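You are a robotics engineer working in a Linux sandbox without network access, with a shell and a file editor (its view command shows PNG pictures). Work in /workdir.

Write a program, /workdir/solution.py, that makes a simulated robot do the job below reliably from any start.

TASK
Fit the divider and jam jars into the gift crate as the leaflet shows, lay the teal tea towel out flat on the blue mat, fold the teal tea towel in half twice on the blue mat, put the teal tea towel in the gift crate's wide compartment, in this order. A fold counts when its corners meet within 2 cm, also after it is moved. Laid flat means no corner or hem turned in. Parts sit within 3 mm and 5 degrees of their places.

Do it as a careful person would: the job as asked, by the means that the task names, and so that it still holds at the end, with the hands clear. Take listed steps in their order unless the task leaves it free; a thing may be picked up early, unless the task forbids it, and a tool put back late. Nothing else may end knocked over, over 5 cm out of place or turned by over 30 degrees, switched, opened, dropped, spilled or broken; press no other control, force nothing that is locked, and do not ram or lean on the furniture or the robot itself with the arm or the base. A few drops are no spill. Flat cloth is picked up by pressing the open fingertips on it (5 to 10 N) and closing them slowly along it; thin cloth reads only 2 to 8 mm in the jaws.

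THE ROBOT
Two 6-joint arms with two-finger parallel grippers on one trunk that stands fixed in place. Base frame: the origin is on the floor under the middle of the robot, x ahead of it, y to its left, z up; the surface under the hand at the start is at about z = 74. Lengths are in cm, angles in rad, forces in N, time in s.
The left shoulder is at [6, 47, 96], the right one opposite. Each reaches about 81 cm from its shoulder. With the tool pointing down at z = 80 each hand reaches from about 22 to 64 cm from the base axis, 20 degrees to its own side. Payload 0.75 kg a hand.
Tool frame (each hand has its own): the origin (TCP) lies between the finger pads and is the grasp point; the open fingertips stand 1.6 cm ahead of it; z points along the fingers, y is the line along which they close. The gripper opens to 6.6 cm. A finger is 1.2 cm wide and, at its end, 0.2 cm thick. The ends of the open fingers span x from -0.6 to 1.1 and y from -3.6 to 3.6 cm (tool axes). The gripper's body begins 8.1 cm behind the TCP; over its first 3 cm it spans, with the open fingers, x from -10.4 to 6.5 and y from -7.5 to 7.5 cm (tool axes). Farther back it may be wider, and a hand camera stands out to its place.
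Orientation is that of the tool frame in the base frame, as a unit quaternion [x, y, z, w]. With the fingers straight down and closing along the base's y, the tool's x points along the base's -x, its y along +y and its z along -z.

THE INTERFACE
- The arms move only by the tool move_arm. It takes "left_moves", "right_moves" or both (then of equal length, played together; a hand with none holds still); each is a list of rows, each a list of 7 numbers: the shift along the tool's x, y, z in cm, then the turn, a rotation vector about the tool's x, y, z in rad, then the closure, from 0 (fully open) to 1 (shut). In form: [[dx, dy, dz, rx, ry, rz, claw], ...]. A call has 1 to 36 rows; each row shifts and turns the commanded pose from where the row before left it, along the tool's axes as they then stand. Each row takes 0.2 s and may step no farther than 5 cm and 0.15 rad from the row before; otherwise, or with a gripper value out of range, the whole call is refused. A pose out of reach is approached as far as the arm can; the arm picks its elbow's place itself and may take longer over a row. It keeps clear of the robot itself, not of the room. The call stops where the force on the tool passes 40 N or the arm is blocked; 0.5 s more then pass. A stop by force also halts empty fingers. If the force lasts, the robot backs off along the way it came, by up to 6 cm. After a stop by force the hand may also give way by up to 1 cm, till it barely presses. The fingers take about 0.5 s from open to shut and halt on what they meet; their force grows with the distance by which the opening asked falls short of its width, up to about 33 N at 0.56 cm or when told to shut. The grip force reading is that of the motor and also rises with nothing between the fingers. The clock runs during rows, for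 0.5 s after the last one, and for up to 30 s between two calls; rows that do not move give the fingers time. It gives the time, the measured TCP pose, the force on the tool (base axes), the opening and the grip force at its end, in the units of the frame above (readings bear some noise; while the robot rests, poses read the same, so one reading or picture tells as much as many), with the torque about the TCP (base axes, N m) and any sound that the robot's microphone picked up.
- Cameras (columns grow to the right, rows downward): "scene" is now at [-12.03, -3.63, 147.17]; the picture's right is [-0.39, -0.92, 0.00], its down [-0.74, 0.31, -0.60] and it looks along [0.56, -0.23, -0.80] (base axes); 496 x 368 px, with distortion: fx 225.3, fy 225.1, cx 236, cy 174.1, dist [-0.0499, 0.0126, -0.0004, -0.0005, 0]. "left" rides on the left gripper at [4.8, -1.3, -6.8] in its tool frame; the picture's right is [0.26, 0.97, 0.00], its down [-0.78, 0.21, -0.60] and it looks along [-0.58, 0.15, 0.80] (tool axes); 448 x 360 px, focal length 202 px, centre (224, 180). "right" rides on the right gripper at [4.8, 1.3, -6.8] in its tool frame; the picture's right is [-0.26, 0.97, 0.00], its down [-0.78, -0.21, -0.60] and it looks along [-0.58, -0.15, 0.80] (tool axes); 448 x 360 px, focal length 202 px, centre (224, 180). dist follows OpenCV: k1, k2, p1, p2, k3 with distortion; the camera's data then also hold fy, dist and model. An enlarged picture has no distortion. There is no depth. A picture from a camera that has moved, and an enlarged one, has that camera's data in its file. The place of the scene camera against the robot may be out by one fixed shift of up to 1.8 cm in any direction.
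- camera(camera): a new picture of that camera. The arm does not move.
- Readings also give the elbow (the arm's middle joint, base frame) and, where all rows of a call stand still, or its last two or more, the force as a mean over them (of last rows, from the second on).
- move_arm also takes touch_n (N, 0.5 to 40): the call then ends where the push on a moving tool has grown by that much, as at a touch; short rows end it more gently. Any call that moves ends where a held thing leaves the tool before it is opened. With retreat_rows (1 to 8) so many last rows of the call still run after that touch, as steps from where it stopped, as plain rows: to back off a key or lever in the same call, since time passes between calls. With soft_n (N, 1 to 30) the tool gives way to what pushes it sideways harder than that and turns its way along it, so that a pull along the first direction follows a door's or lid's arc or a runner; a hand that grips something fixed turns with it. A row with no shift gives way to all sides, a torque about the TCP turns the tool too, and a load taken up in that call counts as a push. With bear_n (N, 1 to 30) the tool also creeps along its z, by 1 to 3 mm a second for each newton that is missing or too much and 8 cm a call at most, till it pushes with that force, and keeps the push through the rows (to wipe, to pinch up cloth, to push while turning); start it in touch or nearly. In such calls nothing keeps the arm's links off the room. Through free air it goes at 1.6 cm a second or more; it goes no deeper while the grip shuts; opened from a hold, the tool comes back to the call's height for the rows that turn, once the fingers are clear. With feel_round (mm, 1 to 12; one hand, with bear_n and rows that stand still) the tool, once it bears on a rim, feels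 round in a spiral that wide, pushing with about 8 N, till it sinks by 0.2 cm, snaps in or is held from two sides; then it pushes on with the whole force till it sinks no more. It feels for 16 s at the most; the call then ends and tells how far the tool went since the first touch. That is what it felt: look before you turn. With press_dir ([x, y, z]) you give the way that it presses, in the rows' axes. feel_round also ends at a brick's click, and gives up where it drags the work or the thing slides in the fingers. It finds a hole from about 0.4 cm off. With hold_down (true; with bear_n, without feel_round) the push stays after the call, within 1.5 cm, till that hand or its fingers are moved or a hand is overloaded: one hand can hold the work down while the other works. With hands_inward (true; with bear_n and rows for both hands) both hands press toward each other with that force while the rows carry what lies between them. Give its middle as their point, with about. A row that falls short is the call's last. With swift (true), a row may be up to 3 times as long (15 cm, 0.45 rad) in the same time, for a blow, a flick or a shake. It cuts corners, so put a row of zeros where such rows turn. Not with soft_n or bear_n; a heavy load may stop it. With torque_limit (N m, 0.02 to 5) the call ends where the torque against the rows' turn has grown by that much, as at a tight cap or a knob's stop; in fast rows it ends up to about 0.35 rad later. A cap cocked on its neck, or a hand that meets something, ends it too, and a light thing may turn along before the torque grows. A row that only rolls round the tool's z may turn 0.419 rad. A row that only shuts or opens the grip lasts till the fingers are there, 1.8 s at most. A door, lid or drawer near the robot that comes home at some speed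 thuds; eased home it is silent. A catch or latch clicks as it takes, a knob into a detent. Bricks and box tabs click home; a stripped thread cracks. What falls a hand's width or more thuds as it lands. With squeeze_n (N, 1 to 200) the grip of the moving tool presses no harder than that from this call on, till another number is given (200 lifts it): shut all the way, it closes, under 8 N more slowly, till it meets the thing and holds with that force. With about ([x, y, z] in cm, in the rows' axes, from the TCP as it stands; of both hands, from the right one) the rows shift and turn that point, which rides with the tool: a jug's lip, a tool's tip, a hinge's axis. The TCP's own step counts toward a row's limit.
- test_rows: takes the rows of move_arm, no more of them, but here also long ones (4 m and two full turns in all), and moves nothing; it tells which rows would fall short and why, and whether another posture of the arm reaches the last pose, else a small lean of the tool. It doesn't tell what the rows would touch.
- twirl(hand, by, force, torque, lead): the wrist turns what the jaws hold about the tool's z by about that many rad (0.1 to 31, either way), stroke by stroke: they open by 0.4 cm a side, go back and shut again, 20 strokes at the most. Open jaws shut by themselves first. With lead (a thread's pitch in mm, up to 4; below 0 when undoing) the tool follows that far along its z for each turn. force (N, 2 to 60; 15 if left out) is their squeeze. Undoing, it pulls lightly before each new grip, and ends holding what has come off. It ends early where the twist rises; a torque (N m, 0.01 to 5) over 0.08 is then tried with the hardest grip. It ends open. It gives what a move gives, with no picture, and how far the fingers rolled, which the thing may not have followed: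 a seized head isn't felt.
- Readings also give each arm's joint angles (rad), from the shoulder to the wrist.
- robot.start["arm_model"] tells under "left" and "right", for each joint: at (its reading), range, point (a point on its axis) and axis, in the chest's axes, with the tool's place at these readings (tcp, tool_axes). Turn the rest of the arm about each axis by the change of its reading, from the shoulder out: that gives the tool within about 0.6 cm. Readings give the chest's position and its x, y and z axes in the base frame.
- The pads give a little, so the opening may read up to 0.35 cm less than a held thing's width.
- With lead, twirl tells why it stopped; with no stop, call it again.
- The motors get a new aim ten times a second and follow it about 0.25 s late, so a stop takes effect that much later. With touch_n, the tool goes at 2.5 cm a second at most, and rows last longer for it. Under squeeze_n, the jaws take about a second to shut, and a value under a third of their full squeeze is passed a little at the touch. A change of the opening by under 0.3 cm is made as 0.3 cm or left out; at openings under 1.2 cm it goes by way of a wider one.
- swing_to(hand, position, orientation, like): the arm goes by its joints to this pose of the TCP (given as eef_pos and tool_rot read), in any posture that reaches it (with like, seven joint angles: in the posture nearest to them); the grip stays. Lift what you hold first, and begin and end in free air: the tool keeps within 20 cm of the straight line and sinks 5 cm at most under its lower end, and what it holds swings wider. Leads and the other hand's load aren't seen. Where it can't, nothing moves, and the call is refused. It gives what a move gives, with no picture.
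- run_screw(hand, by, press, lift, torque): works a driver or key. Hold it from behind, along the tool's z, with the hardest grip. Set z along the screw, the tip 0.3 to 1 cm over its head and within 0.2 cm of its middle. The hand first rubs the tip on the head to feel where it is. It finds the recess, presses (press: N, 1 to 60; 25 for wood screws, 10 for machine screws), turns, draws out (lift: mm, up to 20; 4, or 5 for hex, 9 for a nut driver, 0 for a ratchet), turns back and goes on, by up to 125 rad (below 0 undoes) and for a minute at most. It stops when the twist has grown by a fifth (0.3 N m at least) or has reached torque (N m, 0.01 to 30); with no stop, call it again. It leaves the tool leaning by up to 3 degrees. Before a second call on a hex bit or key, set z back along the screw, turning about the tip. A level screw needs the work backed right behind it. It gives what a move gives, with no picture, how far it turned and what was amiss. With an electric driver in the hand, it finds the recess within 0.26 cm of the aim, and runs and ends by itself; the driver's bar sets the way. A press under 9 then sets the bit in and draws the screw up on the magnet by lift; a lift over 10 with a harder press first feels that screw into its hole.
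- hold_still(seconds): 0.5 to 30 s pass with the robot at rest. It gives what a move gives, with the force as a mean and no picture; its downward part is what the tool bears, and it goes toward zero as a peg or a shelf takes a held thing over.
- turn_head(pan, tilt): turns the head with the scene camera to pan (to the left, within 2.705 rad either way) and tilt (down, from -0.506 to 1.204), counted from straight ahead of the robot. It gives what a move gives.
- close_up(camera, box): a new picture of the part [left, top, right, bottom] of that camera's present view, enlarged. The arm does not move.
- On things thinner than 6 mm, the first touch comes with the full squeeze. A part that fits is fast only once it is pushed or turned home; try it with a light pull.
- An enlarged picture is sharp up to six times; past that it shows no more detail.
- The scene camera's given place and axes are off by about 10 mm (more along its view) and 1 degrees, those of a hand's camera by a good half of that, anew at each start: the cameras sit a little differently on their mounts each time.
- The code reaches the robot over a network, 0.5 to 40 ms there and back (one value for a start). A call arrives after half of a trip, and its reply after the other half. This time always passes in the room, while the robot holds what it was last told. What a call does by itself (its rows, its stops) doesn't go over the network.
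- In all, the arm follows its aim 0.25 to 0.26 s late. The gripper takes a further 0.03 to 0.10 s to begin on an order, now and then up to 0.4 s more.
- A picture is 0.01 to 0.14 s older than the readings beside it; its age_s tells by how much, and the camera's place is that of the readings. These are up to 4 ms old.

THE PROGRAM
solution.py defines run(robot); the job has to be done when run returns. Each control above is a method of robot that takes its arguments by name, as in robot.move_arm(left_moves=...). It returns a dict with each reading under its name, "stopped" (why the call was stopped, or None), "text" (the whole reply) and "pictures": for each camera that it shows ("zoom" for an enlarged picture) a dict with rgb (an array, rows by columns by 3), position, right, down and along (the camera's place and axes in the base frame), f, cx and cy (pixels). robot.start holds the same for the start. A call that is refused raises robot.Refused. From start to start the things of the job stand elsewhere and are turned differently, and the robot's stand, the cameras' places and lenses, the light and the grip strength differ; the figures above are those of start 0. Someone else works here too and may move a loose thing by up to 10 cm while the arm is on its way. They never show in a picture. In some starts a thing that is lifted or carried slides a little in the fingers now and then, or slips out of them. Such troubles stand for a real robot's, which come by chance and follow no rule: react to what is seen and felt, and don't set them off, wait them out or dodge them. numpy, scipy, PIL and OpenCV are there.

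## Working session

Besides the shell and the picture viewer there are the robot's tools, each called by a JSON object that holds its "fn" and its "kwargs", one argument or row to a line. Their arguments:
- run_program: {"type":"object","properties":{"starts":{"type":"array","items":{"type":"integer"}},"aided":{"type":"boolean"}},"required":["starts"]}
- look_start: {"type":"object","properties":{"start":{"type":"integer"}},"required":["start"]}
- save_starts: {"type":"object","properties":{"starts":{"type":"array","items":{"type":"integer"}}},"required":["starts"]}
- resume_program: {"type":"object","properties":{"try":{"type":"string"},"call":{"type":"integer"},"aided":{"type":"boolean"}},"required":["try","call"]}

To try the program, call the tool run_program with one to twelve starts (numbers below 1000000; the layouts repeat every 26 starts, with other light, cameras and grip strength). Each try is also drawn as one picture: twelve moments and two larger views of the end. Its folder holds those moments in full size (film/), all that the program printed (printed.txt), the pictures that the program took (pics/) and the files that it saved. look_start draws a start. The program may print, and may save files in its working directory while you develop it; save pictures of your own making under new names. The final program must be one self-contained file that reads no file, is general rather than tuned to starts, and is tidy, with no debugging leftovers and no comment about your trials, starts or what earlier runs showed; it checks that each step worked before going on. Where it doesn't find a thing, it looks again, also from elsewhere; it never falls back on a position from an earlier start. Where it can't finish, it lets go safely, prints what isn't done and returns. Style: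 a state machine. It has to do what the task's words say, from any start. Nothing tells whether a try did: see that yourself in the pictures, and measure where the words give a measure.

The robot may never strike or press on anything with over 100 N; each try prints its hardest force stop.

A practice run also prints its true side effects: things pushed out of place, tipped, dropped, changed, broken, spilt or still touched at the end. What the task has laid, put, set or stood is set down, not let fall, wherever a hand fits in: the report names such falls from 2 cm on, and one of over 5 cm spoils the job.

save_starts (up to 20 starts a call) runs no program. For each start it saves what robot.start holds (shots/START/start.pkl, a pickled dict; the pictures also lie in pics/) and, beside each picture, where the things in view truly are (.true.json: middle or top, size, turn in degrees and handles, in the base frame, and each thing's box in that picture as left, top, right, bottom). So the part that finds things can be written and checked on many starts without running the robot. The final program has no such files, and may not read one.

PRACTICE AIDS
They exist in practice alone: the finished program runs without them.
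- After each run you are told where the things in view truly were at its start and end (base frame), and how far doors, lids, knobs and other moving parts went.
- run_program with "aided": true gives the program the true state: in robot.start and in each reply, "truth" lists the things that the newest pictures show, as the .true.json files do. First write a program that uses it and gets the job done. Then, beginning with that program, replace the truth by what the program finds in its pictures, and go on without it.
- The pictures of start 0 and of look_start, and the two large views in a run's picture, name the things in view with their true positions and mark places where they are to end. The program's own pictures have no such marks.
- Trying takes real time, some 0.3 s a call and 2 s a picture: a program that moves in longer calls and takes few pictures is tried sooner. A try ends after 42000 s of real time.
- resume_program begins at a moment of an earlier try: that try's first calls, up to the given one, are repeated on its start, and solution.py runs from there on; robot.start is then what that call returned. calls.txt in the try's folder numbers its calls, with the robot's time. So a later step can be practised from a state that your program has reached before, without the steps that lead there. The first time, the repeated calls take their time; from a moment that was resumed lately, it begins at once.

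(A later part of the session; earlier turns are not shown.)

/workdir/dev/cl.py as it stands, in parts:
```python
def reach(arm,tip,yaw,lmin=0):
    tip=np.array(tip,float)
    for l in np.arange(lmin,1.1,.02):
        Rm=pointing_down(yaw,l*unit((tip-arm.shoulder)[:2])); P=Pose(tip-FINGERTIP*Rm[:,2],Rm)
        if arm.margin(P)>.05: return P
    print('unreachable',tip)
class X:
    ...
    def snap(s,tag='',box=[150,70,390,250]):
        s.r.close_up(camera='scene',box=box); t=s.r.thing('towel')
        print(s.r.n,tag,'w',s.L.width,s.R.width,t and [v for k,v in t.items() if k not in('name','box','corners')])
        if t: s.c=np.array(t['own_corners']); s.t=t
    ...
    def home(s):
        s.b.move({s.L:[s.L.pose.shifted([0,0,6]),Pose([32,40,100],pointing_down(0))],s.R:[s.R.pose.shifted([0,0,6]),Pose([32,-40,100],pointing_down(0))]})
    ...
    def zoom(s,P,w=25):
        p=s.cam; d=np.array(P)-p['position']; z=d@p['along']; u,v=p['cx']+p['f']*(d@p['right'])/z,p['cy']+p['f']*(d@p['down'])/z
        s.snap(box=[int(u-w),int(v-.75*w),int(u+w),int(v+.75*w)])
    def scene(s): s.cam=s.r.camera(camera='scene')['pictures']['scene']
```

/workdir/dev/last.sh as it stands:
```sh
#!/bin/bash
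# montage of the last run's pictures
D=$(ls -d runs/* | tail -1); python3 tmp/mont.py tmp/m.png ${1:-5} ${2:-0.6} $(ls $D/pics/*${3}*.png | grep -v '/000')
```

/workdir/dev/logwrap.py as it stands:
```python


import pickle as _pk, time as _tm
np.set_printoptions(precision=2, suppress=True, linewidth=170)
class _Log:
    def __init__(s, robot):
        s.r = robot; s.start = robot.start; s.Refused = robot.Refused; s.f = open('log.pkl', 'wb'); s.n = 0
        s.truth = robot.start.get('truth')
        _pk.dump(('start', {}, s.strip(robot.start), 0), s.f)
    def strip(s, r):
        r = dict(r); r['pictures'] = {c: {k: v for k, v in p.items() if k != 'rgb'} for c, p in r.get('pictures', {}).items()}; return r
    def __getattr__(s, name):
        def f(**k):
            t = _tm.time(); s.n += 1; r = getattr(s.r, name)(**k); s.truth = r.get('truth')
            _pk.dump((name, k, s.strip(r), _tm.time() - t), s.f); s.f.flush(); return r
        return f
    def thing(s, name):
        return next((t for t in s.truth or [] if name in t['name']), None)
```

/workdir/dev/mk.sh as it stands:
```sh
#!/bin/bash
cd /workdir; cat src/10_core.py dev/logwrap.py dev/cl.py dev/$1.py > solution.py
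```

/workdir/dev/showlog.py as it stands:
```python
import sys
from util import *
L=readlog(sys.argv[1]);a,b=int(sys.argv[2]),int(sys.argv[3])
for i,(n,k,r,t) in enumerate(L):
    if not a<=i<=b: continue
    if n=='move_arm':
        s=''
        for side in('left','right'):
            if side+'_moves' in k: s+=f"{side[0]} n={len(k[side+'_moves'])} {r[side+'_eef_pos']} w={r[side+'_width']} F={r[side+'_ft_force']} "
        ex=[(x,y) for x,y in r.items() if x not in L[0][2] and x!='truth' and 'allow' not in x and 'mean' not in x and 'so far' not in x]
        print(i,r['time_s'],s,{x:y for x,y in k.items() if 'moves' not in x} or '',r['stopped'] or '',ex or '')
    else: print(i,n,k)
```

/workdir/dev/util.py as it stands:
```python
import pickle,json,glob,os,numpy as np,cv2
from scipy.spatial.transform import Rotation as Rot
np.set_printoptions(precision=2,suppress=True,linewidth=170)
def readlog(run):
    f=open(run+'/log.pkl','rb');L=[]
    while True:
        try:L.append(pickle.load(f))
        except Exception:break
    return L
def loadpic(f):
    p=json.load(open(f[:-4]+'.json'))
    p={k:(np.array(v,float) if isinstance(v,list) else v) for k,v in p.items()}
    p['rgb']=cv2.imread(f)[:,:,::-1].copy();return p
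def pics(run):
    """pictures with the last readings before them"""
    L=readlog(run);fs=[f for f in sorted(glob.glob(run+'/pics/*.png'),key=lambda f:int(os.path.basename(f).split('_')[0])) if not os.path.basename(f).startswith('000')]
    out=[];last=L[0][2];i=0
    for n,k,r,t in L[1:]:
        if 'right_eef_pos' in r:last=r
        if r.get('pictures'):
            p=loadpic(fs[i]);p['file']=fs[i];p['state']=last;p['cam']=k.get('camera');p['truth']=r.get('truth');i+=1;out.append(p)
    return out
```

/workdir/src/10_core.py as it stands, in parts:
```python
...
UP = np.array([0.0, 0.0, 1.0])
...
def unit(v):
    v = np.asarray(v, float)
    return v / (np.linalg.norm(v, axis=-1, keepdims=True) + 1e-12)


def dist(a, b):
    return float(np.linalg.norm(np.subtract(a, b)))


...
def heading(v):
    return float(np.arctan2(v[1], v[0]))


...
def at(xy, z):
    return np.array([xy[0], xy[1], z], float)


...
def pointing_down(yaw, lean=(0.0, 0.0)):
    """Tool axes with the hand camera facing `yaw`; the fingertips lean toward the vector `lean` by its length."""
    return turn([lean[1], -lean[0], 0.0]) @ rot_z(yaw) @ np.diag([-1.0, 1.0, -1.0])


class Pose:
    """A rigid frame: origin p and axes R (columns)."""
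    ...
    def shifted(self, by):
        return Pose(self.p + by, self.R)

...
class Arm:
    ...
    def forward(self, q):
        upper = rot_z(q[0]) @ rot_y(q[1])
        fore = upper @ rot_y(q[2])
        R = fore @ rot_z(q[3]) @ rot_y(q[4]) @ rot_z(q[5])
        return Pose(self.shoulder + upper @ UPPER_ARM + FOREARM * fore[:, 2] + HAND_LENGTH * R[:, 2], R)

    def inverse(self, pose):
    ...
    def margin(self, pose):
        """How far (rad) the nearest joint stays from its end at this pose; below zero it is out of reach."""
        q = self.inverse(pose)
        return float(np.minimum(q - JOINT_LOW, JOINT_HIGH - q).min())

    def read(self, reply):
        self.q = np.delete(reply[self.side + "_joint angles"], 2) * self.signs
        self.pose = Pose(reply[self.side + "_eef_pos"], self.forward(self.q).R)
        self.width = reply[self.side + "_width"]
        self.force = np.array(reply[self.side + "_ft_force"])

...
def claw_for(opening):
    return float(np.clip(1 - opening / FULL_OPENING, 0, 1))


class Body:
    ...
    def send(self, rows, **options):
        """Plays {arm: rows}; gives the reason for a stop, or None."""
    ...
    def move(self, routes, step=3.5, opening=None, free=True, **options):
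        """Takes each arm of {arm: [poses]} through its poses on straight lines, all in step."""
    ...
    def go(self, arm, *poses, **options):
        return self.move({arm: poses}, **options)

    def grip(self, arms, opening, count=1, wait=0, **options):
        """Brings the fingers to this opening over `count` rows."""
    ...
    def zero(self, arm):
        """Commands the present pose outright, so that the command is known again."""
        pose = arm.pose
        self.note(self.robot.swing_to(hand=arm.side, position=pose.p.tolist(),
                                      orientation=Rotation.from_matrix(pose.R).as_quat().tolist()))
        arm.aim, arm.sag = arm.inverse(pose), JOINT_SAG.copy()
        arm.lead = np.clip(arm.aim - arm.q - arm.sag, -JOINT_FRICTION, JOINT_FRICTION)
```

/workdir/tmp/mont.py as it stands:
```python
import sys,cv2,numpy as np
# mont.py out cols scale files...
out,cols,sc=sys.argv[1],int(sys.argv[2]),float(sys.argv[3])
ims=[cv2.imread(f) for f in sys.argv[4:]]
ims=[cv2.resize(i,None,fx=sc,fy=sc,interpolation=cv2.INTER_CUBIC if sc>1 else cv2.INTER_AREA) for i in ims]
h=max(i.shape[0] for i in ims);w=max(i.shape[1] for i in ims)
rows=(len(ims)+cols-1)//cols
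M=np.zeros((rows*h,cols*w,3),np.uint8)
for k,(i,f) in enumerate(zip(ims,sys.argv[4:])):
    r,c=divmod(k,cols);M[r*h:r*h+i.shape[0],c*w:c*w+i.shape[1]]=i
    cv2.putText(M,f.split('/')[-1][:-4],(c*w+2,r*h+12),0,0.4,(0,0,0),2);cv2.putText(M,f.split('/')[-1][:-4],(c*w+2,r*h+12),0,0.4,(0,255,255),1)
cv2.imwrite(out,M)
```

View /workdir/tmp/m.png

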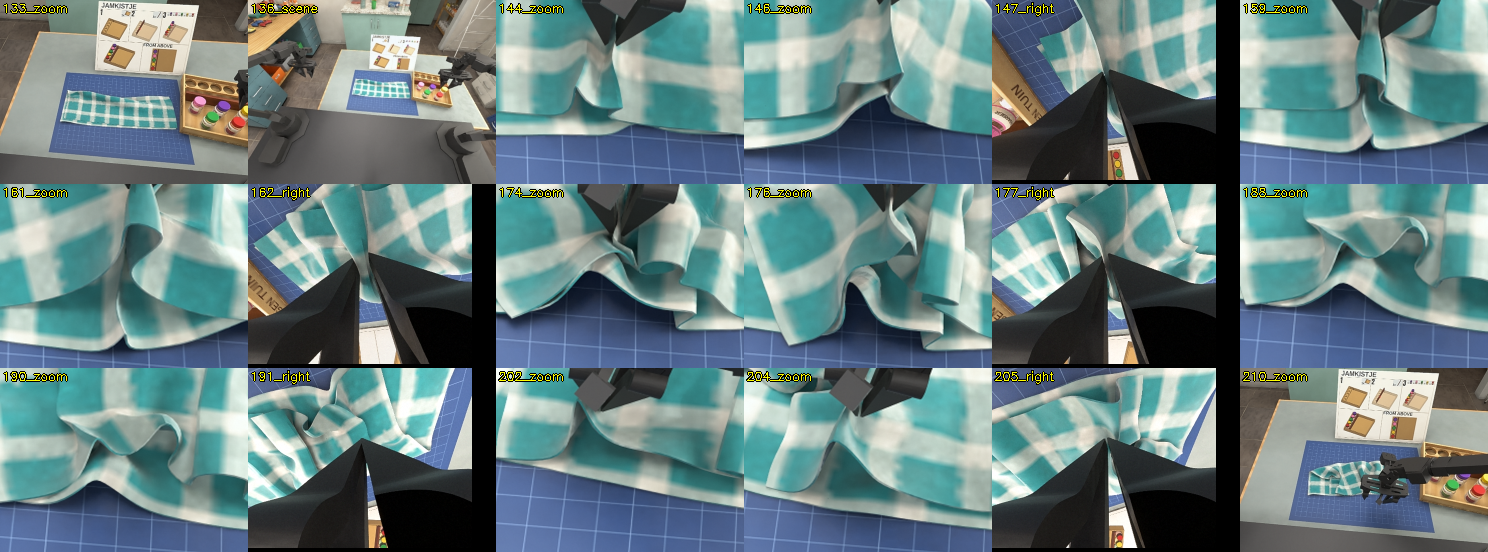

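```bash
cd /workdir; cat >> dev/cl.py <<'E'
    def scoop(s,arm,edge,out,yaw,roll=.3,opening=4,gap=1.5,slide=0,close_at=3,force=5,watch=0,lift=4,rate=.3):
        """lower fingertip starts `gap` outside the edge, slides `slide` with open jaws, then goes on to `close_at` inside while shutting"""
        b=s.b; out=at(unit(out),0); E=at(edge,74.2)
        P=reach(arm,E,yaw); side=np.array([-out[1],out[0],0])
        lean=P.R[:,2]@side
        Rm=pointing_down(yaw,(-out*roll+side*lean)[:2])
        if arm.margin(Pose(P.p,Rm))<0: print('margin',arm.margin(Pose(P.p,Rm)))
        yo=Rm[:,1]*np.sign(Rm[:,1]@out)
        pose=lambda d,w: Pose(E+out*d-yo*w/2-1.6*Rm[:,2],Rm)
        P=pose(gap,opening)
        b.go(arm,P.shifted([0,0,10]),P.shifted([0,0,3]),opening=opening)
        b.go(arm,P.shifted([0,0,1.2]),step=1)
        b.go(arm,P.shifted([0,0,-1]),step=.3,free=False,touch_n=6)
        pd=(Rm.T@-UP).tolist()
        b.grip([arm],opening,count=4,bear_n=force,press_dir=pd); o=f'bear {arm.pose.p-P.p}'
        n1=int(slide/rate); n2=int(max((gap-slide+close_at)/rate,opening/rate/1.5))
        st=[(gap-slide*k/n1,opening) for k in range(1,n1+1)]+[(gap-slide+(-close_at-gap+slide)*k/n2,opening*(1-k/n2)) for k in range(1,n2+1)]
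        rows=[];last=P
        for d,w in st:
            Q=pose(d,w); rows.append([*map(float,Rm.T@(Q.p-last.p)),0,0,0,claw_for(w)]); last=Q
        rows+=[[0,0,0,0,0,0,1]]*2
        for part in np.array_split(np.arange(len(rows)),max(1,watch)):
            b.send({arm:[rows[i] for i in part]},bear_n=force,press_dir=pd)
            if watch: s.r.close_up(camera=arm.side,box=[134,70,314,214])
        arm.aim=arm.inverse(arm.forward(arm.aim).shifted(last.p-P.p)); arm.claw=1
        o+=f' shut {arm.pose.p-last.p} w {arm.width}'
        s.held=last
        b.go(arm,last.shifted([0,0,lift]),step=1); o+=f' lift w {arm.width}'
        s.r.close_up(camera=arm.side,box=[134,70,314,214])
        print(o); return arm.width>.08
E
cat > dev/e12.py <<'E'
def run(robot):
    x=X(robot); b=x.b; L,R=b.arms
    for a in b.arms: b.zero(a)
    x.scene()
    for k in (dict(roll=.15,opening=6,gap=2.5,close_at=3.5),dict(roll=.3,opening=6,gap=1.5,close_at=3.5),dict(roll=.5,opening=3,gap=1.5,slide=4.5,close_at=3),dict(roll=.3,opening=3,gap=1.5,slide=3,close_at=3)):
        x.snap(); c=x.c[:,:2]
        u=-unit(c[0]+c[1]-c[2]-c[3]); n=np.array([-u[1],u[0]]); e=(c[0]+c[1])/2+4*n
        x.scoop(L,e,-u,heading(n),watch=5,**k)
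        b.go(L,x.held.shifted(at(u*4,12)),step=1.5); x.zoom(at(e,80),30)
        b.go(L,x.held.shifted([0,0,4]),x.held.shifted([0,1,1]),step=1); b.grip([L],5,count=3); b.go(L,x.held.shifted([0,4,3]),x.held.shifted([0,4,10]))
    x.snap()
E
dev/mk.sh e12
```

```text
(no output)
```

{"fn": "resume_program", "kwargs": {
  "try": "runs/012_start0",
  "call": 107,
  "aided": true
}}

```text
start 0: the program ran to its end; ended at 248 s after 92 calls; force stops 0; side effects: none; picture: runs/018_start0/film.png
truly, at the start (base frame, cm): crate divider middle [51.5, -46.5, 77.0], turned 170.0 degrees; strawberry jam jar middle [39.1, -49.0, 78.0], turned 170.0 degrees; quince jam jar middle [44.8, -54.3, 78.0], turned 170.0 degrees; gooseberry jam jar middle [40.6, -40.1, 78.0], turned 170.0 degrees; rhubarb jam jar middle [47.7, -37.0, 78.0], turned 170.0 degrees; blackberry jam jar middle [46.2, -45.6, 78.0], turned 170.0 degrees; teal tea towel middle [45.3, 19.8, 75.5], its own corners [[56.1, 5.2, 74.1], [66.2, 19.0, 74.1], [25.9, 18.1, 74.1], [34.6, 8.8, 74.1]], 37% lying open; blue mat top [45.0, -7.0, 74.0], turned -90.0 degrees; gift crate's wide compartment top [45.5, -45.5, 74.6], turned 170.0 degrees; gift crate middle [49.0, -46.1, 76.1], turned 170.0 degrees
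truly, at the end (base frame, cm): crate divider middle [51.5, -46.5, 77.0], turned 170.0 degrees; strawberry jam jar middle [39.1, -49.0, 78.0], turned 170.0 degrees; quince jam jar middle [44.8, -54.3, 78.0], turned 170.0 degrees; gooseberry jam jar middle [40.6, -40.1, 78.0], turned 170.0 degrees; rhubarb jam jar middle [47.7, -37.0, 78.0], turned 170.0 degrees; blackberry jam jar middle [46.2, -45.6, 78.0], turned 170.0 degrees; teal tea towel middle [43.6, -4.1, 74.3], its own corners [[34.9, 18.0, 74.4], [36.0, 18.2, 74.7], [38.2, -26.9, 74.2], [38.3, -27.4, 74.1]], 49% lying open; blue mat top [45.0, -7.0, 74.0], turned -90.0 degrees; gift crate's wide compartment top [45.5, -45.5, 74.6], turned 170.0 degrees; gift crate middle [49.0, -46.1, 76.1], turned 170.0 degrees
4  w 4.03 4.03 [[45.5, -6.0, 74.4], 77.2, [[37.2, 17.0, 74.7], [39.1, 15.8, 74.4], [38.9, -29.1, 74.2], [38.3, -28.6, 74.1]], 0.49]
bear [ 0.14  0.12 -0.09] shut [ 0.98 -0.2   0.7 ] w 0.25 lift w 0.25
22  w 0.25 4.03 [[45.1, -6.9, 76.4], 88.1, [[37.3, 7.8, 87.0], [39.1, 8.6, 88.1], [38.9, -29.1, 74.2], [38.3, -28.6, 74.1]], 0.43]
26  w 5.04 4.03 [[45.2, -6.0, 74.3], 75.7, [[36.4, 16.3, 75.2], [37.9, 16.0, 74.9], [38.9, -29.1, 74.2], [38.3, -28.6, 74.1]], 0.51]
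bear [ 0.07 -0.14  0.  ] shut [ 0.62 -0.17  0.27] w 0.25 lift w 0.25
44  w 0.25 4.03 [[44.6, -6.2, 76.2], 87.7, [[37.1, 8.6, 87.7], [37.8, 9.0, 87.6], [39.0, -28.4, 74.2], [38.4, -28.2, 74.1]], 0.44]
48  w 5.0 4.03 [[44.7, -5.4, 74.3], 76.5, [[36.4, 16.9, 76.1], [37.3, 15.8, 75.1], [39.0, -28.4, 74.2], [38.4, -28.2, 74.1]], 0.49]
bear [ 0.09 -0.04  0.1 ] shut [ 0.47 -0.95  0.26] w 0.61 lift w 0.25
66  w 0.25 4.03 [[44.1, -5.8, 76.6], 88.6, [[36.0, 11.0, 88.5], [37.6, 11.6, 88.6], [39.2, -28.4, 74.2], [38.6, -28.2, 74.1]], 0.45]
70  w 4.97 4.03 [[44.1, -5.1, 74.3], 76.9, [[35.3, 17.2, 74.9], [36.8, 16.9, 75.0], [39.1, -28.3, 74.4], [38.6, -28.2, 74.1]], 0.49]
bear [-0.03 -0.21 -0.01] shut [ 0.3  -0.31  0.12] w 0.25 lift w 0.25
88  w 0.25 4.03 [[43.6, -5.0, 76.6], 89.2, [[35.5, 11.2, 88.0], [37.9, 11.0, 89.2], [38.2, -27.1, 74.3], [38.4, -27.6, 74.1]], 0.43]
92  w 5.04 4.03 [[43.6, -4.1, 74.3], 76.3, [[34.9, 18.0, 74.4], [36.0, 18.2, 74.7], [38.2, -26.9, 74.2], [38.3, -27.4, 74.1]], 0.49]
```

```bash
cd /workdir; D=$(ls -d runs/* | tail -1); python3 tmp/mont.py tmp/m.png 8 0.42 $(ls $D/pics/*.png | grep -v '/000' | tail -n +3)
```

```text
(no output)
```

View /workdir/tmp/m.png

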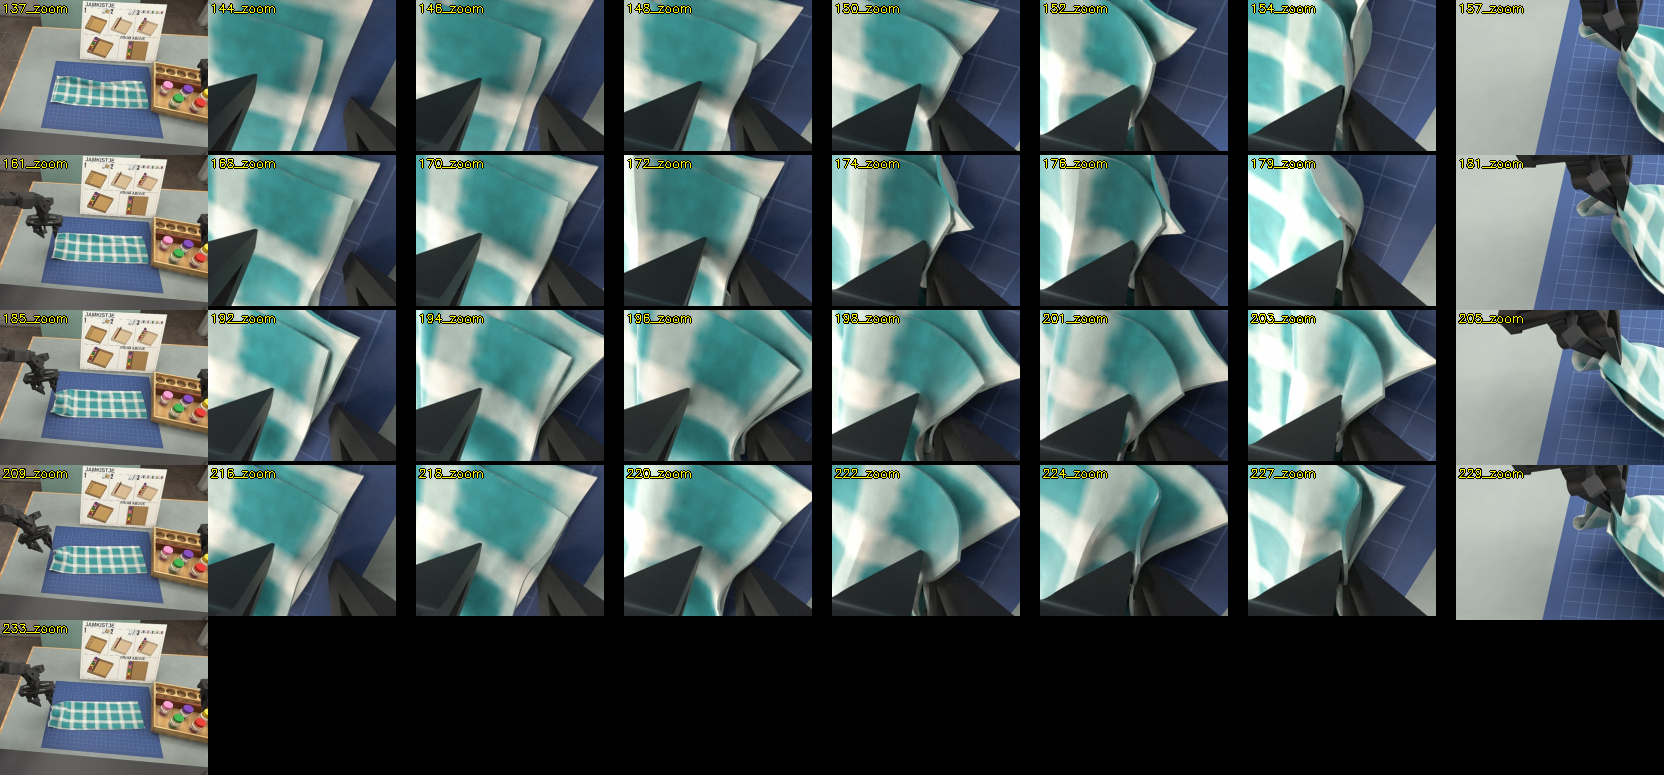

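```bash
cd /workdir; cat > dev/lay.py <<'E'
from util import *
for s in range(26):
    T={}
    for f in glob.glob(f'shots/{s}/pics/*.true.json'):
        for t in json.load(open(f))['things']: T[t['name']]=t
    c=T['gift crate']; m=T['blue mat']; a=np.radians(c['yaw']); R=np.array([[np.cos(a),-np.sin(a)],[np.sin(a),np.cos(a)]])
    C=np.array([[1,1],[1,-1],[-1,-1],[-1,1]])*[14.75,14.2]@R.T+c['centre'][:2]
    C=C[np.argsort(-C[:,1])[:2]]
    print(s,'mat',m['top'][:2],'edge',m['top'][1]-26,'crate',c['centre'][:2],c['yaw'],C.ravel().round(0),'towel',np.array(T['teal tea towel']['own_corners'])[:,:2].round(0).ravel())
E
python3 dev/lay.py
```

```text
0 mat [45.0, -7.0] edge -33.0 crate [49.0, -46.1] 170.0 [ 37. -30.  66. -35.] towel [56.  5. 66. 19. 26. 18. 35.  9.]
1 mat [45.0, -7.0] edge -33.0 crate [40.2, -47.1] -14.0 [ 29. -30.  58. -37.] towel [55.  6. 65. 20. 25. 20. 32. 10.]
2 mat [45.0, 3.0] edge -23.0 crate [53.1, -40.7] -5.0 [ 40. -25.  69. -28.] towel [52. 11. 67. 20. 29. 34. 34. 22.]
3 mat [45.0, -7.0] edge -33.0 crate [41.2, -47.6] 91.0 [ 55. -33.  27. -33.] towel [55.  2. 66. 15. 25. 17. 33.  7.]
4 mat [45.0, -7.0] edge -33.0 crate [43.0, -50.5] -90.0 [ 57. -36.  29. -36.] towel [56.  7. 67. 21. 27. 22. 35. 12.]
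5 mat [45.0, -7.0] edge -33.0 crate [47.9, -52.1] -99.0 [ 36. -35.  64. -40.] towel [52.  6. 65. 18. 25. 25. 32. 14.]
6 mat [45.0, -7.0] edge -33.0 crate [44.4, -48.0] 58.0 [ 40. -28.  64. -43.] towel [57.  6. 68. 19. 27. 21. 35. 11.]
7 mat [45.0, 3.0] edge -23.0 crate [54.0, -42.3] -86.0 [ 67. -27.  39. -29.] towel [52. 13. 61. 27. 21. 26. 29. 16.]
8 mat [45.0, -7.0] edge -33.0 crate [47.2, -44.1] -175.0 [ 61. -29.  31. -31.] towel [57.  4. 66. 19. 26. 15. 35.  6.]
9 mat [45.0, -7.0] edge -33.0 crate [51.5, -45.9] 24.0 [ 59. -27.  32. -39.] towel [54.  6. 62. 21. 22. 16. 32.  8.]
10 mat [45.0, -7.0] edge -33.0 crate [45.3, -46.8] 140.0 [ 43. -26.  66. -45.] towel [48.  5. 63. 13. 26. 30. 30. 18.]
11 mat [45.0, -7.0] edge -33.0 crate [49.6, -49.9] 135.0 [ 49. -29.  29. -50.] towel [58.  7. 67. 22. 27. 17. 37.  8.]
12 mat [45.0, -7.0] edge -33.0 crate [45.3, -47.7] -103.0 [ 35. -30.  62. -37.] towel [53.  5. 67. 14. 30. 29. 34. 17.]
13 mat [45.0, -7.0] edge -33.0 crate [54.0, -48.6] -107.0 [ 45. -30.  72. -39.] towel [54.  2. 67. 13. 27. 22. 33. 10.]
14 mat [45.0, -7.0] edge -33.0 crate [45.0, -46.3] -80.0 [ 56. -29.  28. -34.] towel [53.  6. 63. 20. 22. 19. 31.  9.]
15 mat [45.0, -7.0] edge -33.0 crate [50.1, -51.3] 111.0 [ 58. -32.  32. -43.] towel [55.  2. 68. 13. 28. 21. 34. 10.]
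16 mat [40.0, -2.0] edge -28.0 crate [46.6, -44.2] -99.0 [ 35. -27.  63. -32.] towel [54. 10. 63. 24. 23. 21. 32. 12.]
17 mat [45.0, -7.0] edge -33.0 crate [43.0, -50.5] -90.0 [ 57. -36.  29. -36.] towel [50. -1. 63. 11. 23. 18. 30.  7.]
18 mat [45.0, -7.0] edge -33.0 crate [49.0, -45.2] -95.0 [ 36. -29.  64. -32.] towel [59.  7. 68. 22. 28. 18. 37.  9.]
19 mat [45.0, -7.0] edge -33.0 crate [46.3, -48.2] 139.0 [ 44. -28.  67. -47.] towel [51.  6. 65. 16. 26. 27. 32. 15.]
20 mat [40.0, -7.0] edge -33.0 crate [45.6, -45.9] -104.0 [ 35. -28.  63. -35.] towel [54. 10. 62. 25. 22. 20. 32. 11.]
21 mat [45.0, 3.0] edge -23.0 crate [43.0, -40.5] -90.0 [ 57. -26.  29. -26.] towel [58. 16. 66. 32. 26. 25. 36. 17.]
22 mat [45.0, -7.0] edge -33.0 crate [41.5, -45.8] 91.0 [ 55. -31.  27. -31.] towel [57. 10. 63. 26. 24. 15. 35.  8.]
23 mat [45.0, -7.0] edge -33.0 crate [41.6, -45.8] -161.0 [ 51. -28.  23. -37.] towel [55.  9. 64. 24. 23. 20. 33. 11.]
24 mat [45.0, -7.0] edge -33.0 crate [40.0, -45.0] 170.0 [ 28. -28.  57. -34.] towel [59.  9. 65. 24. 26. 14. 37.  7.]
25 mat [45.0, -7.0] edge -33.0 crate [43.4, -46.6] -66.0 [ 50. -27.  24. -39.] towel [57.  7. 64. 22. 25. 14. 35.  6.]
```

```bash
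cd /workdir; cat >> dev/cl.py <<'E'

def perp(v): return np.array([-v[1],v[0]])
def hand(arm,tip,out,yaw,roll,w=0):
    """pose with the fingertip on the `out` side at `tip`, tips pointing inward by roll; leans on as far as reach needs"""
    o=at(out,0)
    for l in np.arange(0,.7,.02):
        r=unit((np.array(tip)-arm.shoulder)[:2]); sd=perp(out)*np.sign(perp(out)@r)
        lean=-np.array(out)*roll+(sd*l if l<.3 else sd*.3+r*(l-.3))
        Rm=pointing_down(yaw,lean); yo=Rm[:,1]*np.sign(Rm[:,1]@o)
        P=Pose(tip-yo*w/2-1.6*Rm[:,2],Rm)
        if arm.margin(P)>.05: return P
    print('unreachable',tip); return P
def scoop(s,arm,edge,out,yaw,roll=.25,opening=6,gap=1.5,depth=3,force=5,lift=2):
    b=s.b; out=unit(out); o=at(out,0); E=at(edge,74.2)
    Rm=hand(arm,E-o*depth,out,yaw,roll).R; yo=Rm[:,1]*np.sign(Rm[:,1]@o)
    pose=lambda d,w: Pose(E+o*d-yo*w/2-1.6*Rm[:,2],Rm)
    P=pose(gap,opening)
    b.go(arm,P.shifted([0,0,10]),P.shifted([0,0,3]),opening=opening)
    b.go(arm,P.shifted([0,0,1.2]),step=1)
    b.go(arm,P.shifted([0,0,-1]),step=.3,free=False,touch_n=6)
    pd=(Rm.T@-UP).tolist()
    b.grip([arm],opening,count=4,bear_n=force,press_dir=pd); t=f'bear {arm.pose.p-P.p}'
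    rows=[];last=P;n=15
    for k in range(1,n+1):
        w=opening*(1-k/n); Q=pose(gap-(gap+depth)*k/n,w); rows.append([*map(float,Rm.T@(Q.p-last.p)),0,0,0,claw_for(w)]); last=Q
    b.send({arm:rows+[[0,0,0,0,0,0,1]]*2},bear_n=force,press_dir=pd)
    arm.aim=arm.inverse(arm.forward(arm.aim).shifted(last.p-P.p)); arm.claw=1
    t+=f' shut {arm.pose.p-last.p} w {arm.width}'; tip=arm.pose([0,0,1.6])
    b.go(arm,arm.pose.shifted([0,0,lift]),step=1); print(t,'lift w',arm.width)
    s.r.camera(camera=arm.side)
    return tip
def let_go(s,arms,out,opening=4):
    b=s.b; o=at(out,0)
    rows={}
    for a in arms:
        path=[a.pose.shifted(o*opening/2*k/6) for k in range(1,7)]
        r=a.rows(path,1)
        for k,row in enumerate(r): row[6]=claw_for(opening*(k+1)/len(r))
        a.claw=r[-1][6]; rows[a]=r
    b.send(rows)
    b.move({a:[a.pose.shifted(o*1+[0,0,1.5]),a.pose.shifted(o*2+[0,0,6])] for a in arms},step=1)
E
cat > dev/e13.py <<'E'
def run(robot):
    x=X(robot); b=x.b; L,R=b.arms
    for a in b.arms: b.zero(a)
    x.scene(); x.snap(); c=x.c[:,:2]
    u=unit(c[2]-c[1]); out=-perp(u); yl=heading(u); yr=heading(-u)
    tl=scoop(x,L,c[1]+3*u,out,yl,roll=.15); tr=scoop(x,R,c[2]-4*u,out,yr,roll=.25)
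    w=dist(tl,tr); print('w',w); yc=-3; ol=(tl[:2]-c[1])@u; orr=(c[2]-tr[:2])@u; print(ol,orr)
    def both(pts,**k):
        b.move({a:[hand(a,at(m+sg*u*w/2,z),perp(u),heading(-sg*u),roll) for m,z,u,roll in pts] for a,sg in((L,-1),(R,1))},**k)
    u0=np.array([0,-1.])
    both([(np.array([33,yc]),84,u0,0),(np.array([31,yc]),94,u0,0)],step=1.5); x.snap('up'); c=x.c[:,:2]
    u=unit(c[3]-c[0]); f=perp(u); m=(c[0]+ol*u+c[3]-orr*u)/2
    both([(m-16.5*f,87,u,0),(m-9*f,82,u,.1),(m-4*f,77,u,.25)],step=1.5); x.snap('over')
    both([(m-3*f,75,u,.25)],step=.7); x.snap('down'); x.r.camera(camera='left');x.r.camera(camera='right')
    let_go(x,[L,R],f); x.home(); x.snap('released'); x.zoom(at(m-8*f,75),50)
E
dev/mk.sh e13
```

```text
(no output)
```

{"fn": "resume_program", "kwargs": {
  "try": "runs/011_start0",
  "call": 75,
  "aided": true
}}

```text
start 0: the program ran to its end; ended at 148 s after 31 calls; force stops 1, the hardest at 53 N; side effects: none; picture: runs/019_start0/film.png
truly, at the start (base frame, cm): crate divider middle [51.5, -46.5, 77.0], turned 170.0 degrees; strawberry jam jar middle [39.1, -49.0, 78.0], turned 170.0 degrees; quince jam jar middle [44.8, -54.3, 78.0], turned 170.0 degrees; gooseberry jam jar middle [40.6, -40.1, 78.0], turned 170.0 degrees; rhubarb jam jar middle [47.7, -37.0, 78.0], turned 170.0 degrees; blackberry jam jar middle [46.2, -45.6, 78.0], turned 170.0 degrees; teal tea towel middle [45.3, 19.8, 75.5], its own corners [[56.1, 5.2, 74.1], [66.2, 19.0, 74.1], [25.9, 18.1, 74.1], [34.6, 8.8, 74.1]], 37% lying open; blue mat top [45.0, -7.0, 74.0], turned -90.0 degrees; gift crate's wide compartment top [45.5, -45.5, 74.6], turned 170.0 degrees; gift crate middle [49.0, -46.1, 76.1], turned 170.0 degrees
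truly, at the end (base frame, cm): crate divider middle [51.5, -46.5, 77.0], turned 170.0 degrees; strawberry jam jar middle [39.1, -49.0, 78.0], turned 170.0 degrees; quince jam jar middle [44.8, -54.3, 78.0], turned 170.0 degrees; gooseberry jam jar middle [40.6, -40.1, 78.0], turned 170.0 degrees; rhubarb jam jar middle [47.7, -37.0, 78.0], turned 170.0 degrees; blackberry jam jar middle [46.2, -45.6, 78.0], turned 170.0 degrees; teal tea towel middle [46.6, -7.0, 74.1], its own corners [[62.4, 15.9, 74.4], [28.7, 14.7, 74.1], [32.4, -30.1, 74.2], [64.7, -28.4, 74.1]], 98% lying open; blue mat top [45.0, -7.0, 74.0], turned -90.0 degrees; gift crate's wide compartment top [45.5, -45.5, 74.6], turned 170.0 degrees; gift crate middle [49.0, -46.1, 76.1], turned 170.0 degrees
4  w 4.03 3.96 [[46.2, -7.0, 74.1], 75.4, [[61.3, 15.4, 74.6], [28.1, 14.5, 74.1], [31.8, -30.2, 74.1], [64.8, -28.2, 74.1]], 0.98]
bear [ 0.03 -0.18 -0.08] shut [-0.06 -0.42 -0.02] w 0.0 lift w 0.0
bear [ 0.14  0.07 -0.11] shut [-1.43 -0.1   0.28] w 3.17 lift w 0.0
w 37.42750711873165
3.4391158863209794 4.011784888267844
20 up w 0.0 0.0 [[46.3, -7.0, 74.1], 75.3, [[61.4, 15.7, 74.6], [28.3, 14.3, 74.1], [32.4, -30.1, 74.2], [64.8, -28.2, 74.1]], 0.97]
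22 over w 0.0 0.0 [[46.3, -7.0, 74.1], 75.3, [[61.4, 15.7, 74.6], [28.3, 14.3, 74.1], [32.4, -30.1, 74.2], [64.8, -28.2, 74.1]], 0.97]
24 down w 0.0 0.0 [[46.4, -7.0, 74.1], 75.2, [[62.0, 15.6, 74.6], [28.3, 14.3, 74.1], [32.4, -30.1, 74.2], [64.8, -28.2, 74.1]], 0.98]
30 released w 4.0 4.0 [[46.6, -7.0, 74.1], 74.8, [[62.4, 15.9, 74.4], [28.7, 14.7, 74.1], [32.4, -30.1, 74.2], [64.7, -28.4, 74.1]], 0.98]
31  w 4.0 4.0 [[46.6, -7.0, 74.1], 74.8, [[62.4, 15.9, 74.4], [28.7, 14.7, 74.1], [32.4, -30.1, 74.2], [64.7, -28.4, 74.1]], 0.98]
```

```bash
cd /workdir; dev/last.sh 4 0.7
```

```text
(no output)
```

View /workdir/tmp/m.png

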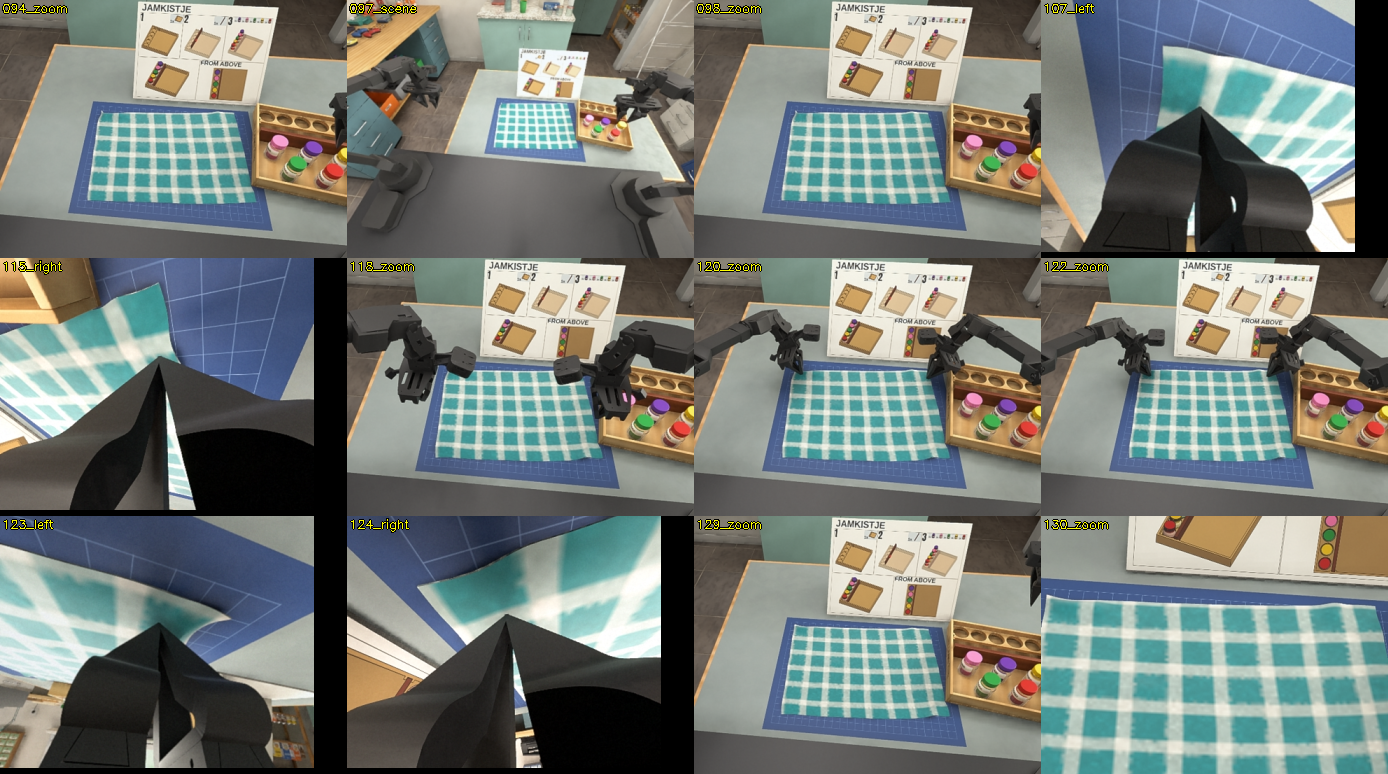

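```bash
cd /workdir; python3 dev/showlog.py runs/019_start0 5 19 | cut -c1-330
```

```text
5 109.8 l n=16 [29.54, 11.85, 79.42] w=6.01 F=[0.7, -2.6, 4.4]    
6 110.9 l n=3 [29.62, 11.5, 77.33] w=6.01 F=[-5.0, 9.6, 4.2]    
7 112.9 l n=8 [29.58, 11.45, 76.15] w=6.01 F=[-0.9, 3.0, 1.5]  {'touch_n': 6} stopped in row 7 (left hand): the force on the tool changed by as much as was asked; the commanded pose now lies on the row's line, as far along as the tool got [('stopped in row 7 (left hand)', "the force on the tool changed by as much as was asked; t
8 114.2 l n=4 [29.6, 11.43, 76.15] w=6.05 F=[-5.1, 7.7, 15.9]  {'bear_n': 5, 'press_dir': [7.026567770138712e-18, -0.1494381324734509, 0.9887710779360647]}  
9 118.1 l n=17 [31.04, 11.32, 75.76] w=0.0 F=[-7.0, 6.4, 10.7]  {'bear_n': 5, 'press_dir': [7.026567770138712e-18, -0.1494381324734509, 0.9887710779360647]}  
10 119.7 l n=2 [31.23, 10.91, 77.4] w=0.0 F=[-2.3, 2.7, -0.3]   stopped in row 2 (left hand): the held thing left the tool; the commanded pose is now the measured one [('stopped in row 2 (left hand)', 'the held thing left the tool; the commanded pose is now the measured one')]
11 camera {'camera': 'left'}
12 123.8 r n=18 [32.82, -25.93, 80.34] w=5.98 F=[2.8, 3.0, 5.3]    
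13 125.0 r n=3 [32.53, -26.23, 77.43] w=5.98 F=[-0.2, 1.7, 3.6]    
14 126.8 r n=7 [32.54, -26.11, 76.37] w=5.9 F=[-1.0, 0.0, 0.6]  {'touch_n': 6} stopped in row 7 (right hand): the force on the tool changed by as much as was asked; the commanded pose now lies on the row's line, as far along as the tool got [('stopped in row 7 (right hand)', "the force on the tool changed by as much as was asked
15 128.1 r n=4 [32.62, -26.06, 76.38] w=6.05 F=[-7.9, -4.6, 17.7]  {'bear_n': 5, 'press_dir': [1.841254031823604e-17, 0.24740395925428071, 0.9689124217107067]}  
16 130.0 r n=17 [32.64, -26.1, 76.03] w=3.17 F=[-3.6, -3.4, 4.8]  {'bear_n': 5, 'press_dir': [1.841254031823604e-17, 0.24740395925428071, 0.9689124217107067]} stopped in row 7 (right hand): the force on the tool passed its limit at 53 N (the readings are from after the stop); the commanded pose is now the measured one [('stopped
17 130.9 r n=2 [31.58, -25.8, 79.0] w=0.0 F=[5.5, 6.4, -7.6]    
18 camera {'camera': 'right'}
19 134.3 l n=14 [31.02, 15.43, 96.14] w=0.0 F=[0.1, -0.6, -7.4] r n=14 [30.46, -21.6, 95.37] w=0.0 F=[-0.4, -1.3, -7.5]    
```

```bash
cd /workdir; cat > dev/e14.py <<'E'
def run(robot):
    x=X(robot); b=x.b; L,R=b.arms
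    for a in b.arms: b.zero(a)
    x.snap()
    T=[('l',.1,.3,2),('l',.35,.5,2),('l',.6,.7,2),('l',.88,.3,8),('n',.15,.2,2),('r',.9,.3,2),('r',.7,.3,2),('n',.35,.2,2)]
    for side,f,roll,force in T:
        c=x.c[:,:2]
        if side=='l': u=unit(c[0]-c[1]); e=c[1]+f*(c[0]-c[1]); out=perp(u); arm=L
        else:
            u=unit(c[2]-c[1]); e=c[1]+f*(c[2]-c[1]); out=-perp(u); arm=L
            if side=='r': arm=R; u=-u
        print(side,f,roll,force)
        scoop(x,arm,e,out,heading(u),roll=roll,force=force,opening=6 if roll<.6 else 4)
        b.go(arm,arm.pose.shifted([0,0,-1]),step=1); let_go(x,[arm],out,5)
        if side!='l': x.home()
        x.snap()
E
sed -i 's/    s.r.camera(camera=arm.side)\n    return tip/XX/' dev/cl.py
python3 - <<'E'
s=open('/workdir/dev/cl.py').read()
s=s.replace("    s.r.camera(camera=arm.side)\n    return tip","    s.r.close_up(camera=arm.side,box=[104,30,344,222])\n    return tip")
s=s.replace("    b.send({arm:rows+[[0,0,0,0,0,0,1]]*2},bear_n=force,press_dir=pd)","    st=b.send({arm:rows+[[0,0,0,0,0,0,1]]*2},bear_n=force,press_dir=pd); t+=f' {str(st)[:90]} F {arm.force}'")
open('/workdir/dev/cl.py','w').write(s)
E
dev/mk.sh e14
```

```text
(no output)
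```

{"fn": "resume_program", "kwargs": {
  "try": "runs/011_start0",
  "call": 75,
  "aided": true
}}

```text
start 0: the program ran to its end; ended at 253 s after 95 calls; force stops 0; side effects: none; picture: runs/020_start0/film.png
truly, at the start (base frame, cm): crate divider middle [51.5, -46.5, 77.0], turned 170.0 degrees; strawberry jam jar middle [39.1, -49.0, 78.0], turned 170.0 degrees; quince jam jar middle [44.8, -54.3, 78.0], turned 170.0 degrees; gooseberry jam jar middle [40.6, -40.1, 78.0], turned 170.0 degrees; rhubarb jam jar middle [47.7, -37.0, 78.0], turned 170.0 degrees; blackberry jam jar middle [46.2, -45.6, 78.0], turned 170.0 degrees; teal tea towel middle [45.3, 19.8, 75.5], its own corners [[56.1, 5.2, 74.1], [66.2, 19.0, 74.1], [25.9, 18.1, 74.1], [34.6, 8.8, 74.1]], 37% lying open; blue mat top [45.0, -7.0, 74.0], turned -90.0 degrees; gift crate's wide compartment top [45.5, -45.5, 74.6], turned 170.0 degrees; gift crate middle [49.0, -46.1, 76.1], turned 170.0 degrees
truly, at the end (base frame, cm): crate divider middle [51.5, -46.5, 77.0], turned 170.0 degrees; strawberry jam jar middle [39.1, -49.0, 78.0], turned 170.0 degrees; quince jam jar middle [44.8, -54.3, 78.0], turned 170.0 degrees; gooseberry jam jar middle [40.6, -40.1, 78.0], turned 170.0 degrees; rhubarb jam jar middle [47.7, -37.0, 78.0], turned 170.0 degrees; blackberry jam jar middle [46.2, -45.6, 78.0], turned 170.0 degrees; teal tea towel middle [47.4, -2.1, 74.2], its own corners [[61.4, 22.0, 74.6], [28.0, 17.2, 74.1], [34.7, -25.2, 74.1], [65.6, -23.1, 74.1]], 93% lying open; blue mat top [45.0, -7.0, 74.0], turned -90.0 degrees; gift crate's wide compartment top [45.5, -45.5, 74.6], turned 170.0 degrees; gift crate middle [49.0, -46.1, 76.1],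 turned 170.0 degrees
3  w 4.03 3.96 [[46.2, -7.0, 74.1], 75.4, [[61.3, 15.4, 74.6], [28.1, 14.5, 74.1], [31.8, -30.2, 74.1], [64.8, -28.2, 74.1]], 0.98]
l 0.1 0.3 2
bear [-0.15 -0.2   0.58] None F [-5.5  9.   8.3] shut [ 0.05 -0.12  0.14] w 0.0 lift w 0.0
14  w 5.0 3.96 [[46.0, -6.3, 74.1], 75.0, [[61.7, 16.4, 74.5], [28.1, 15.8, 74.1], [31.3, -29.6, 74.1], [64.1, -28.0, 74.1]], 0.99]
l 0.35 0.5 2
bear [-0.01 -0.2   0.19] None F [-7.4  8.3  7.9] shut [0.05 0.1  0.2 ] w 0.04 lift w 0.04
25  w 4.97 3.96 [[45.9, -6.4, 74.1], 74.9, [[61.3, 16.7, 74.4], [28.4, 15.3, 74.1], [31.3, -29.6, 74.1], [64.1, -28.0, 74.1]], 0.98]
l 0.6 0.7 2
bear [ 0.32 -0.1   0.19] None F [-10.5   6.9   7.8] shut [ 0.62 -0.03  0.33] w 0.0 lift w 0.0
36  w 4.97 3.96 [[46.1, -4.1, 74.1], 74.8, [[61.6, 19.2, 74.4], [28.0, 17.5, 74.1], [31.6, -27.6, 74.1], [64.1, -25.9, 74.1]], 1.0]
l 0.88 0.3 8
bear [ 0.24 -0.09 -0.01] None F [-17.4  10.8  12.2] shut [0.7  0.5  0.07] w 0.14 lift w 0.14
47  w 5.0 3.96 [[46.7, -2.1, 74.1], 74.7, [[61.3, 22.1, 74.5], [27.9, 18.8, 74.1], [32.8, -26.0, 74.1], [65.6, -23.2, 74.1]], 1.0]
n 0.15 0.2 2
bear [ 0.22  0.11 -0.07] None F [-7.6  8.9  7.6] shut [ 0.12 -0.17 -0.05] w 0.4 lift w 0.18
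59  w 4.97 3.96 [[46.8, -2.0, 74.1], 75.0, [[61.4, 22.0, 74.6], [28.4, 18.7, 74.1], [32.7, -25.8, 74.1], [65.6, -23.2, 74.1]], 0.99]
r 0.9 0.3 2
bear [-0.23 -0.06 -0.14] None F [-7.1 -5.7  8. ] shut [-0.47 -0.21 -0.04] w 0.0 lift w 0.0
71  w 4.97 5.0 [[47.0, -2.0, 74.1], 75.1, [[61.4, 22.0, 74.6], [28.1, 18.7, 74.1], [33.7, -25.7, 74.1], [65.6, -23.1, 74.1]], 0.98]
r 0.7 0.3 2
bear [ 0.04 -0.01 -0.09] None F [-5.9 -8.4  4.9] shut [-0.01  0.04  0.03] w 0.0 lift w 0.0
83  w 4.97 5.0 [[47.3, -2.0, 74.1], 75.6, [[61.4, 22.0, 74.6], [27.9, 18.1, 74.1], [34.7, -25.2, 74.1], [65.6, -23.1, 74.1]], 0.95]
n 0.35 0.2 2
bear [ 0.02  0.01 -0.09] None F [-6.7  7.4  7.5] shut [-0.21 -0.38 -0.04] w 0.22 lift w 0.18
95  w 4.97 5.0 [[47.4, -2.1, 74.2], 75.7, [[61.4, 22.0, 74.6], [28.0, 17.2, 74.1], [34.7, -25.2, 74.1], [65.6, -23.1, 74.1]], 0.93]
```

```bash
cd /workdir; D=$(ls -d runs/* | tail -1); python3 tmp/mont.py tmp/m.png 6 0.5 $(ls $D/pics/*.png | grep -v '/000' | tail -n +3)
```

```text
(no output)
```

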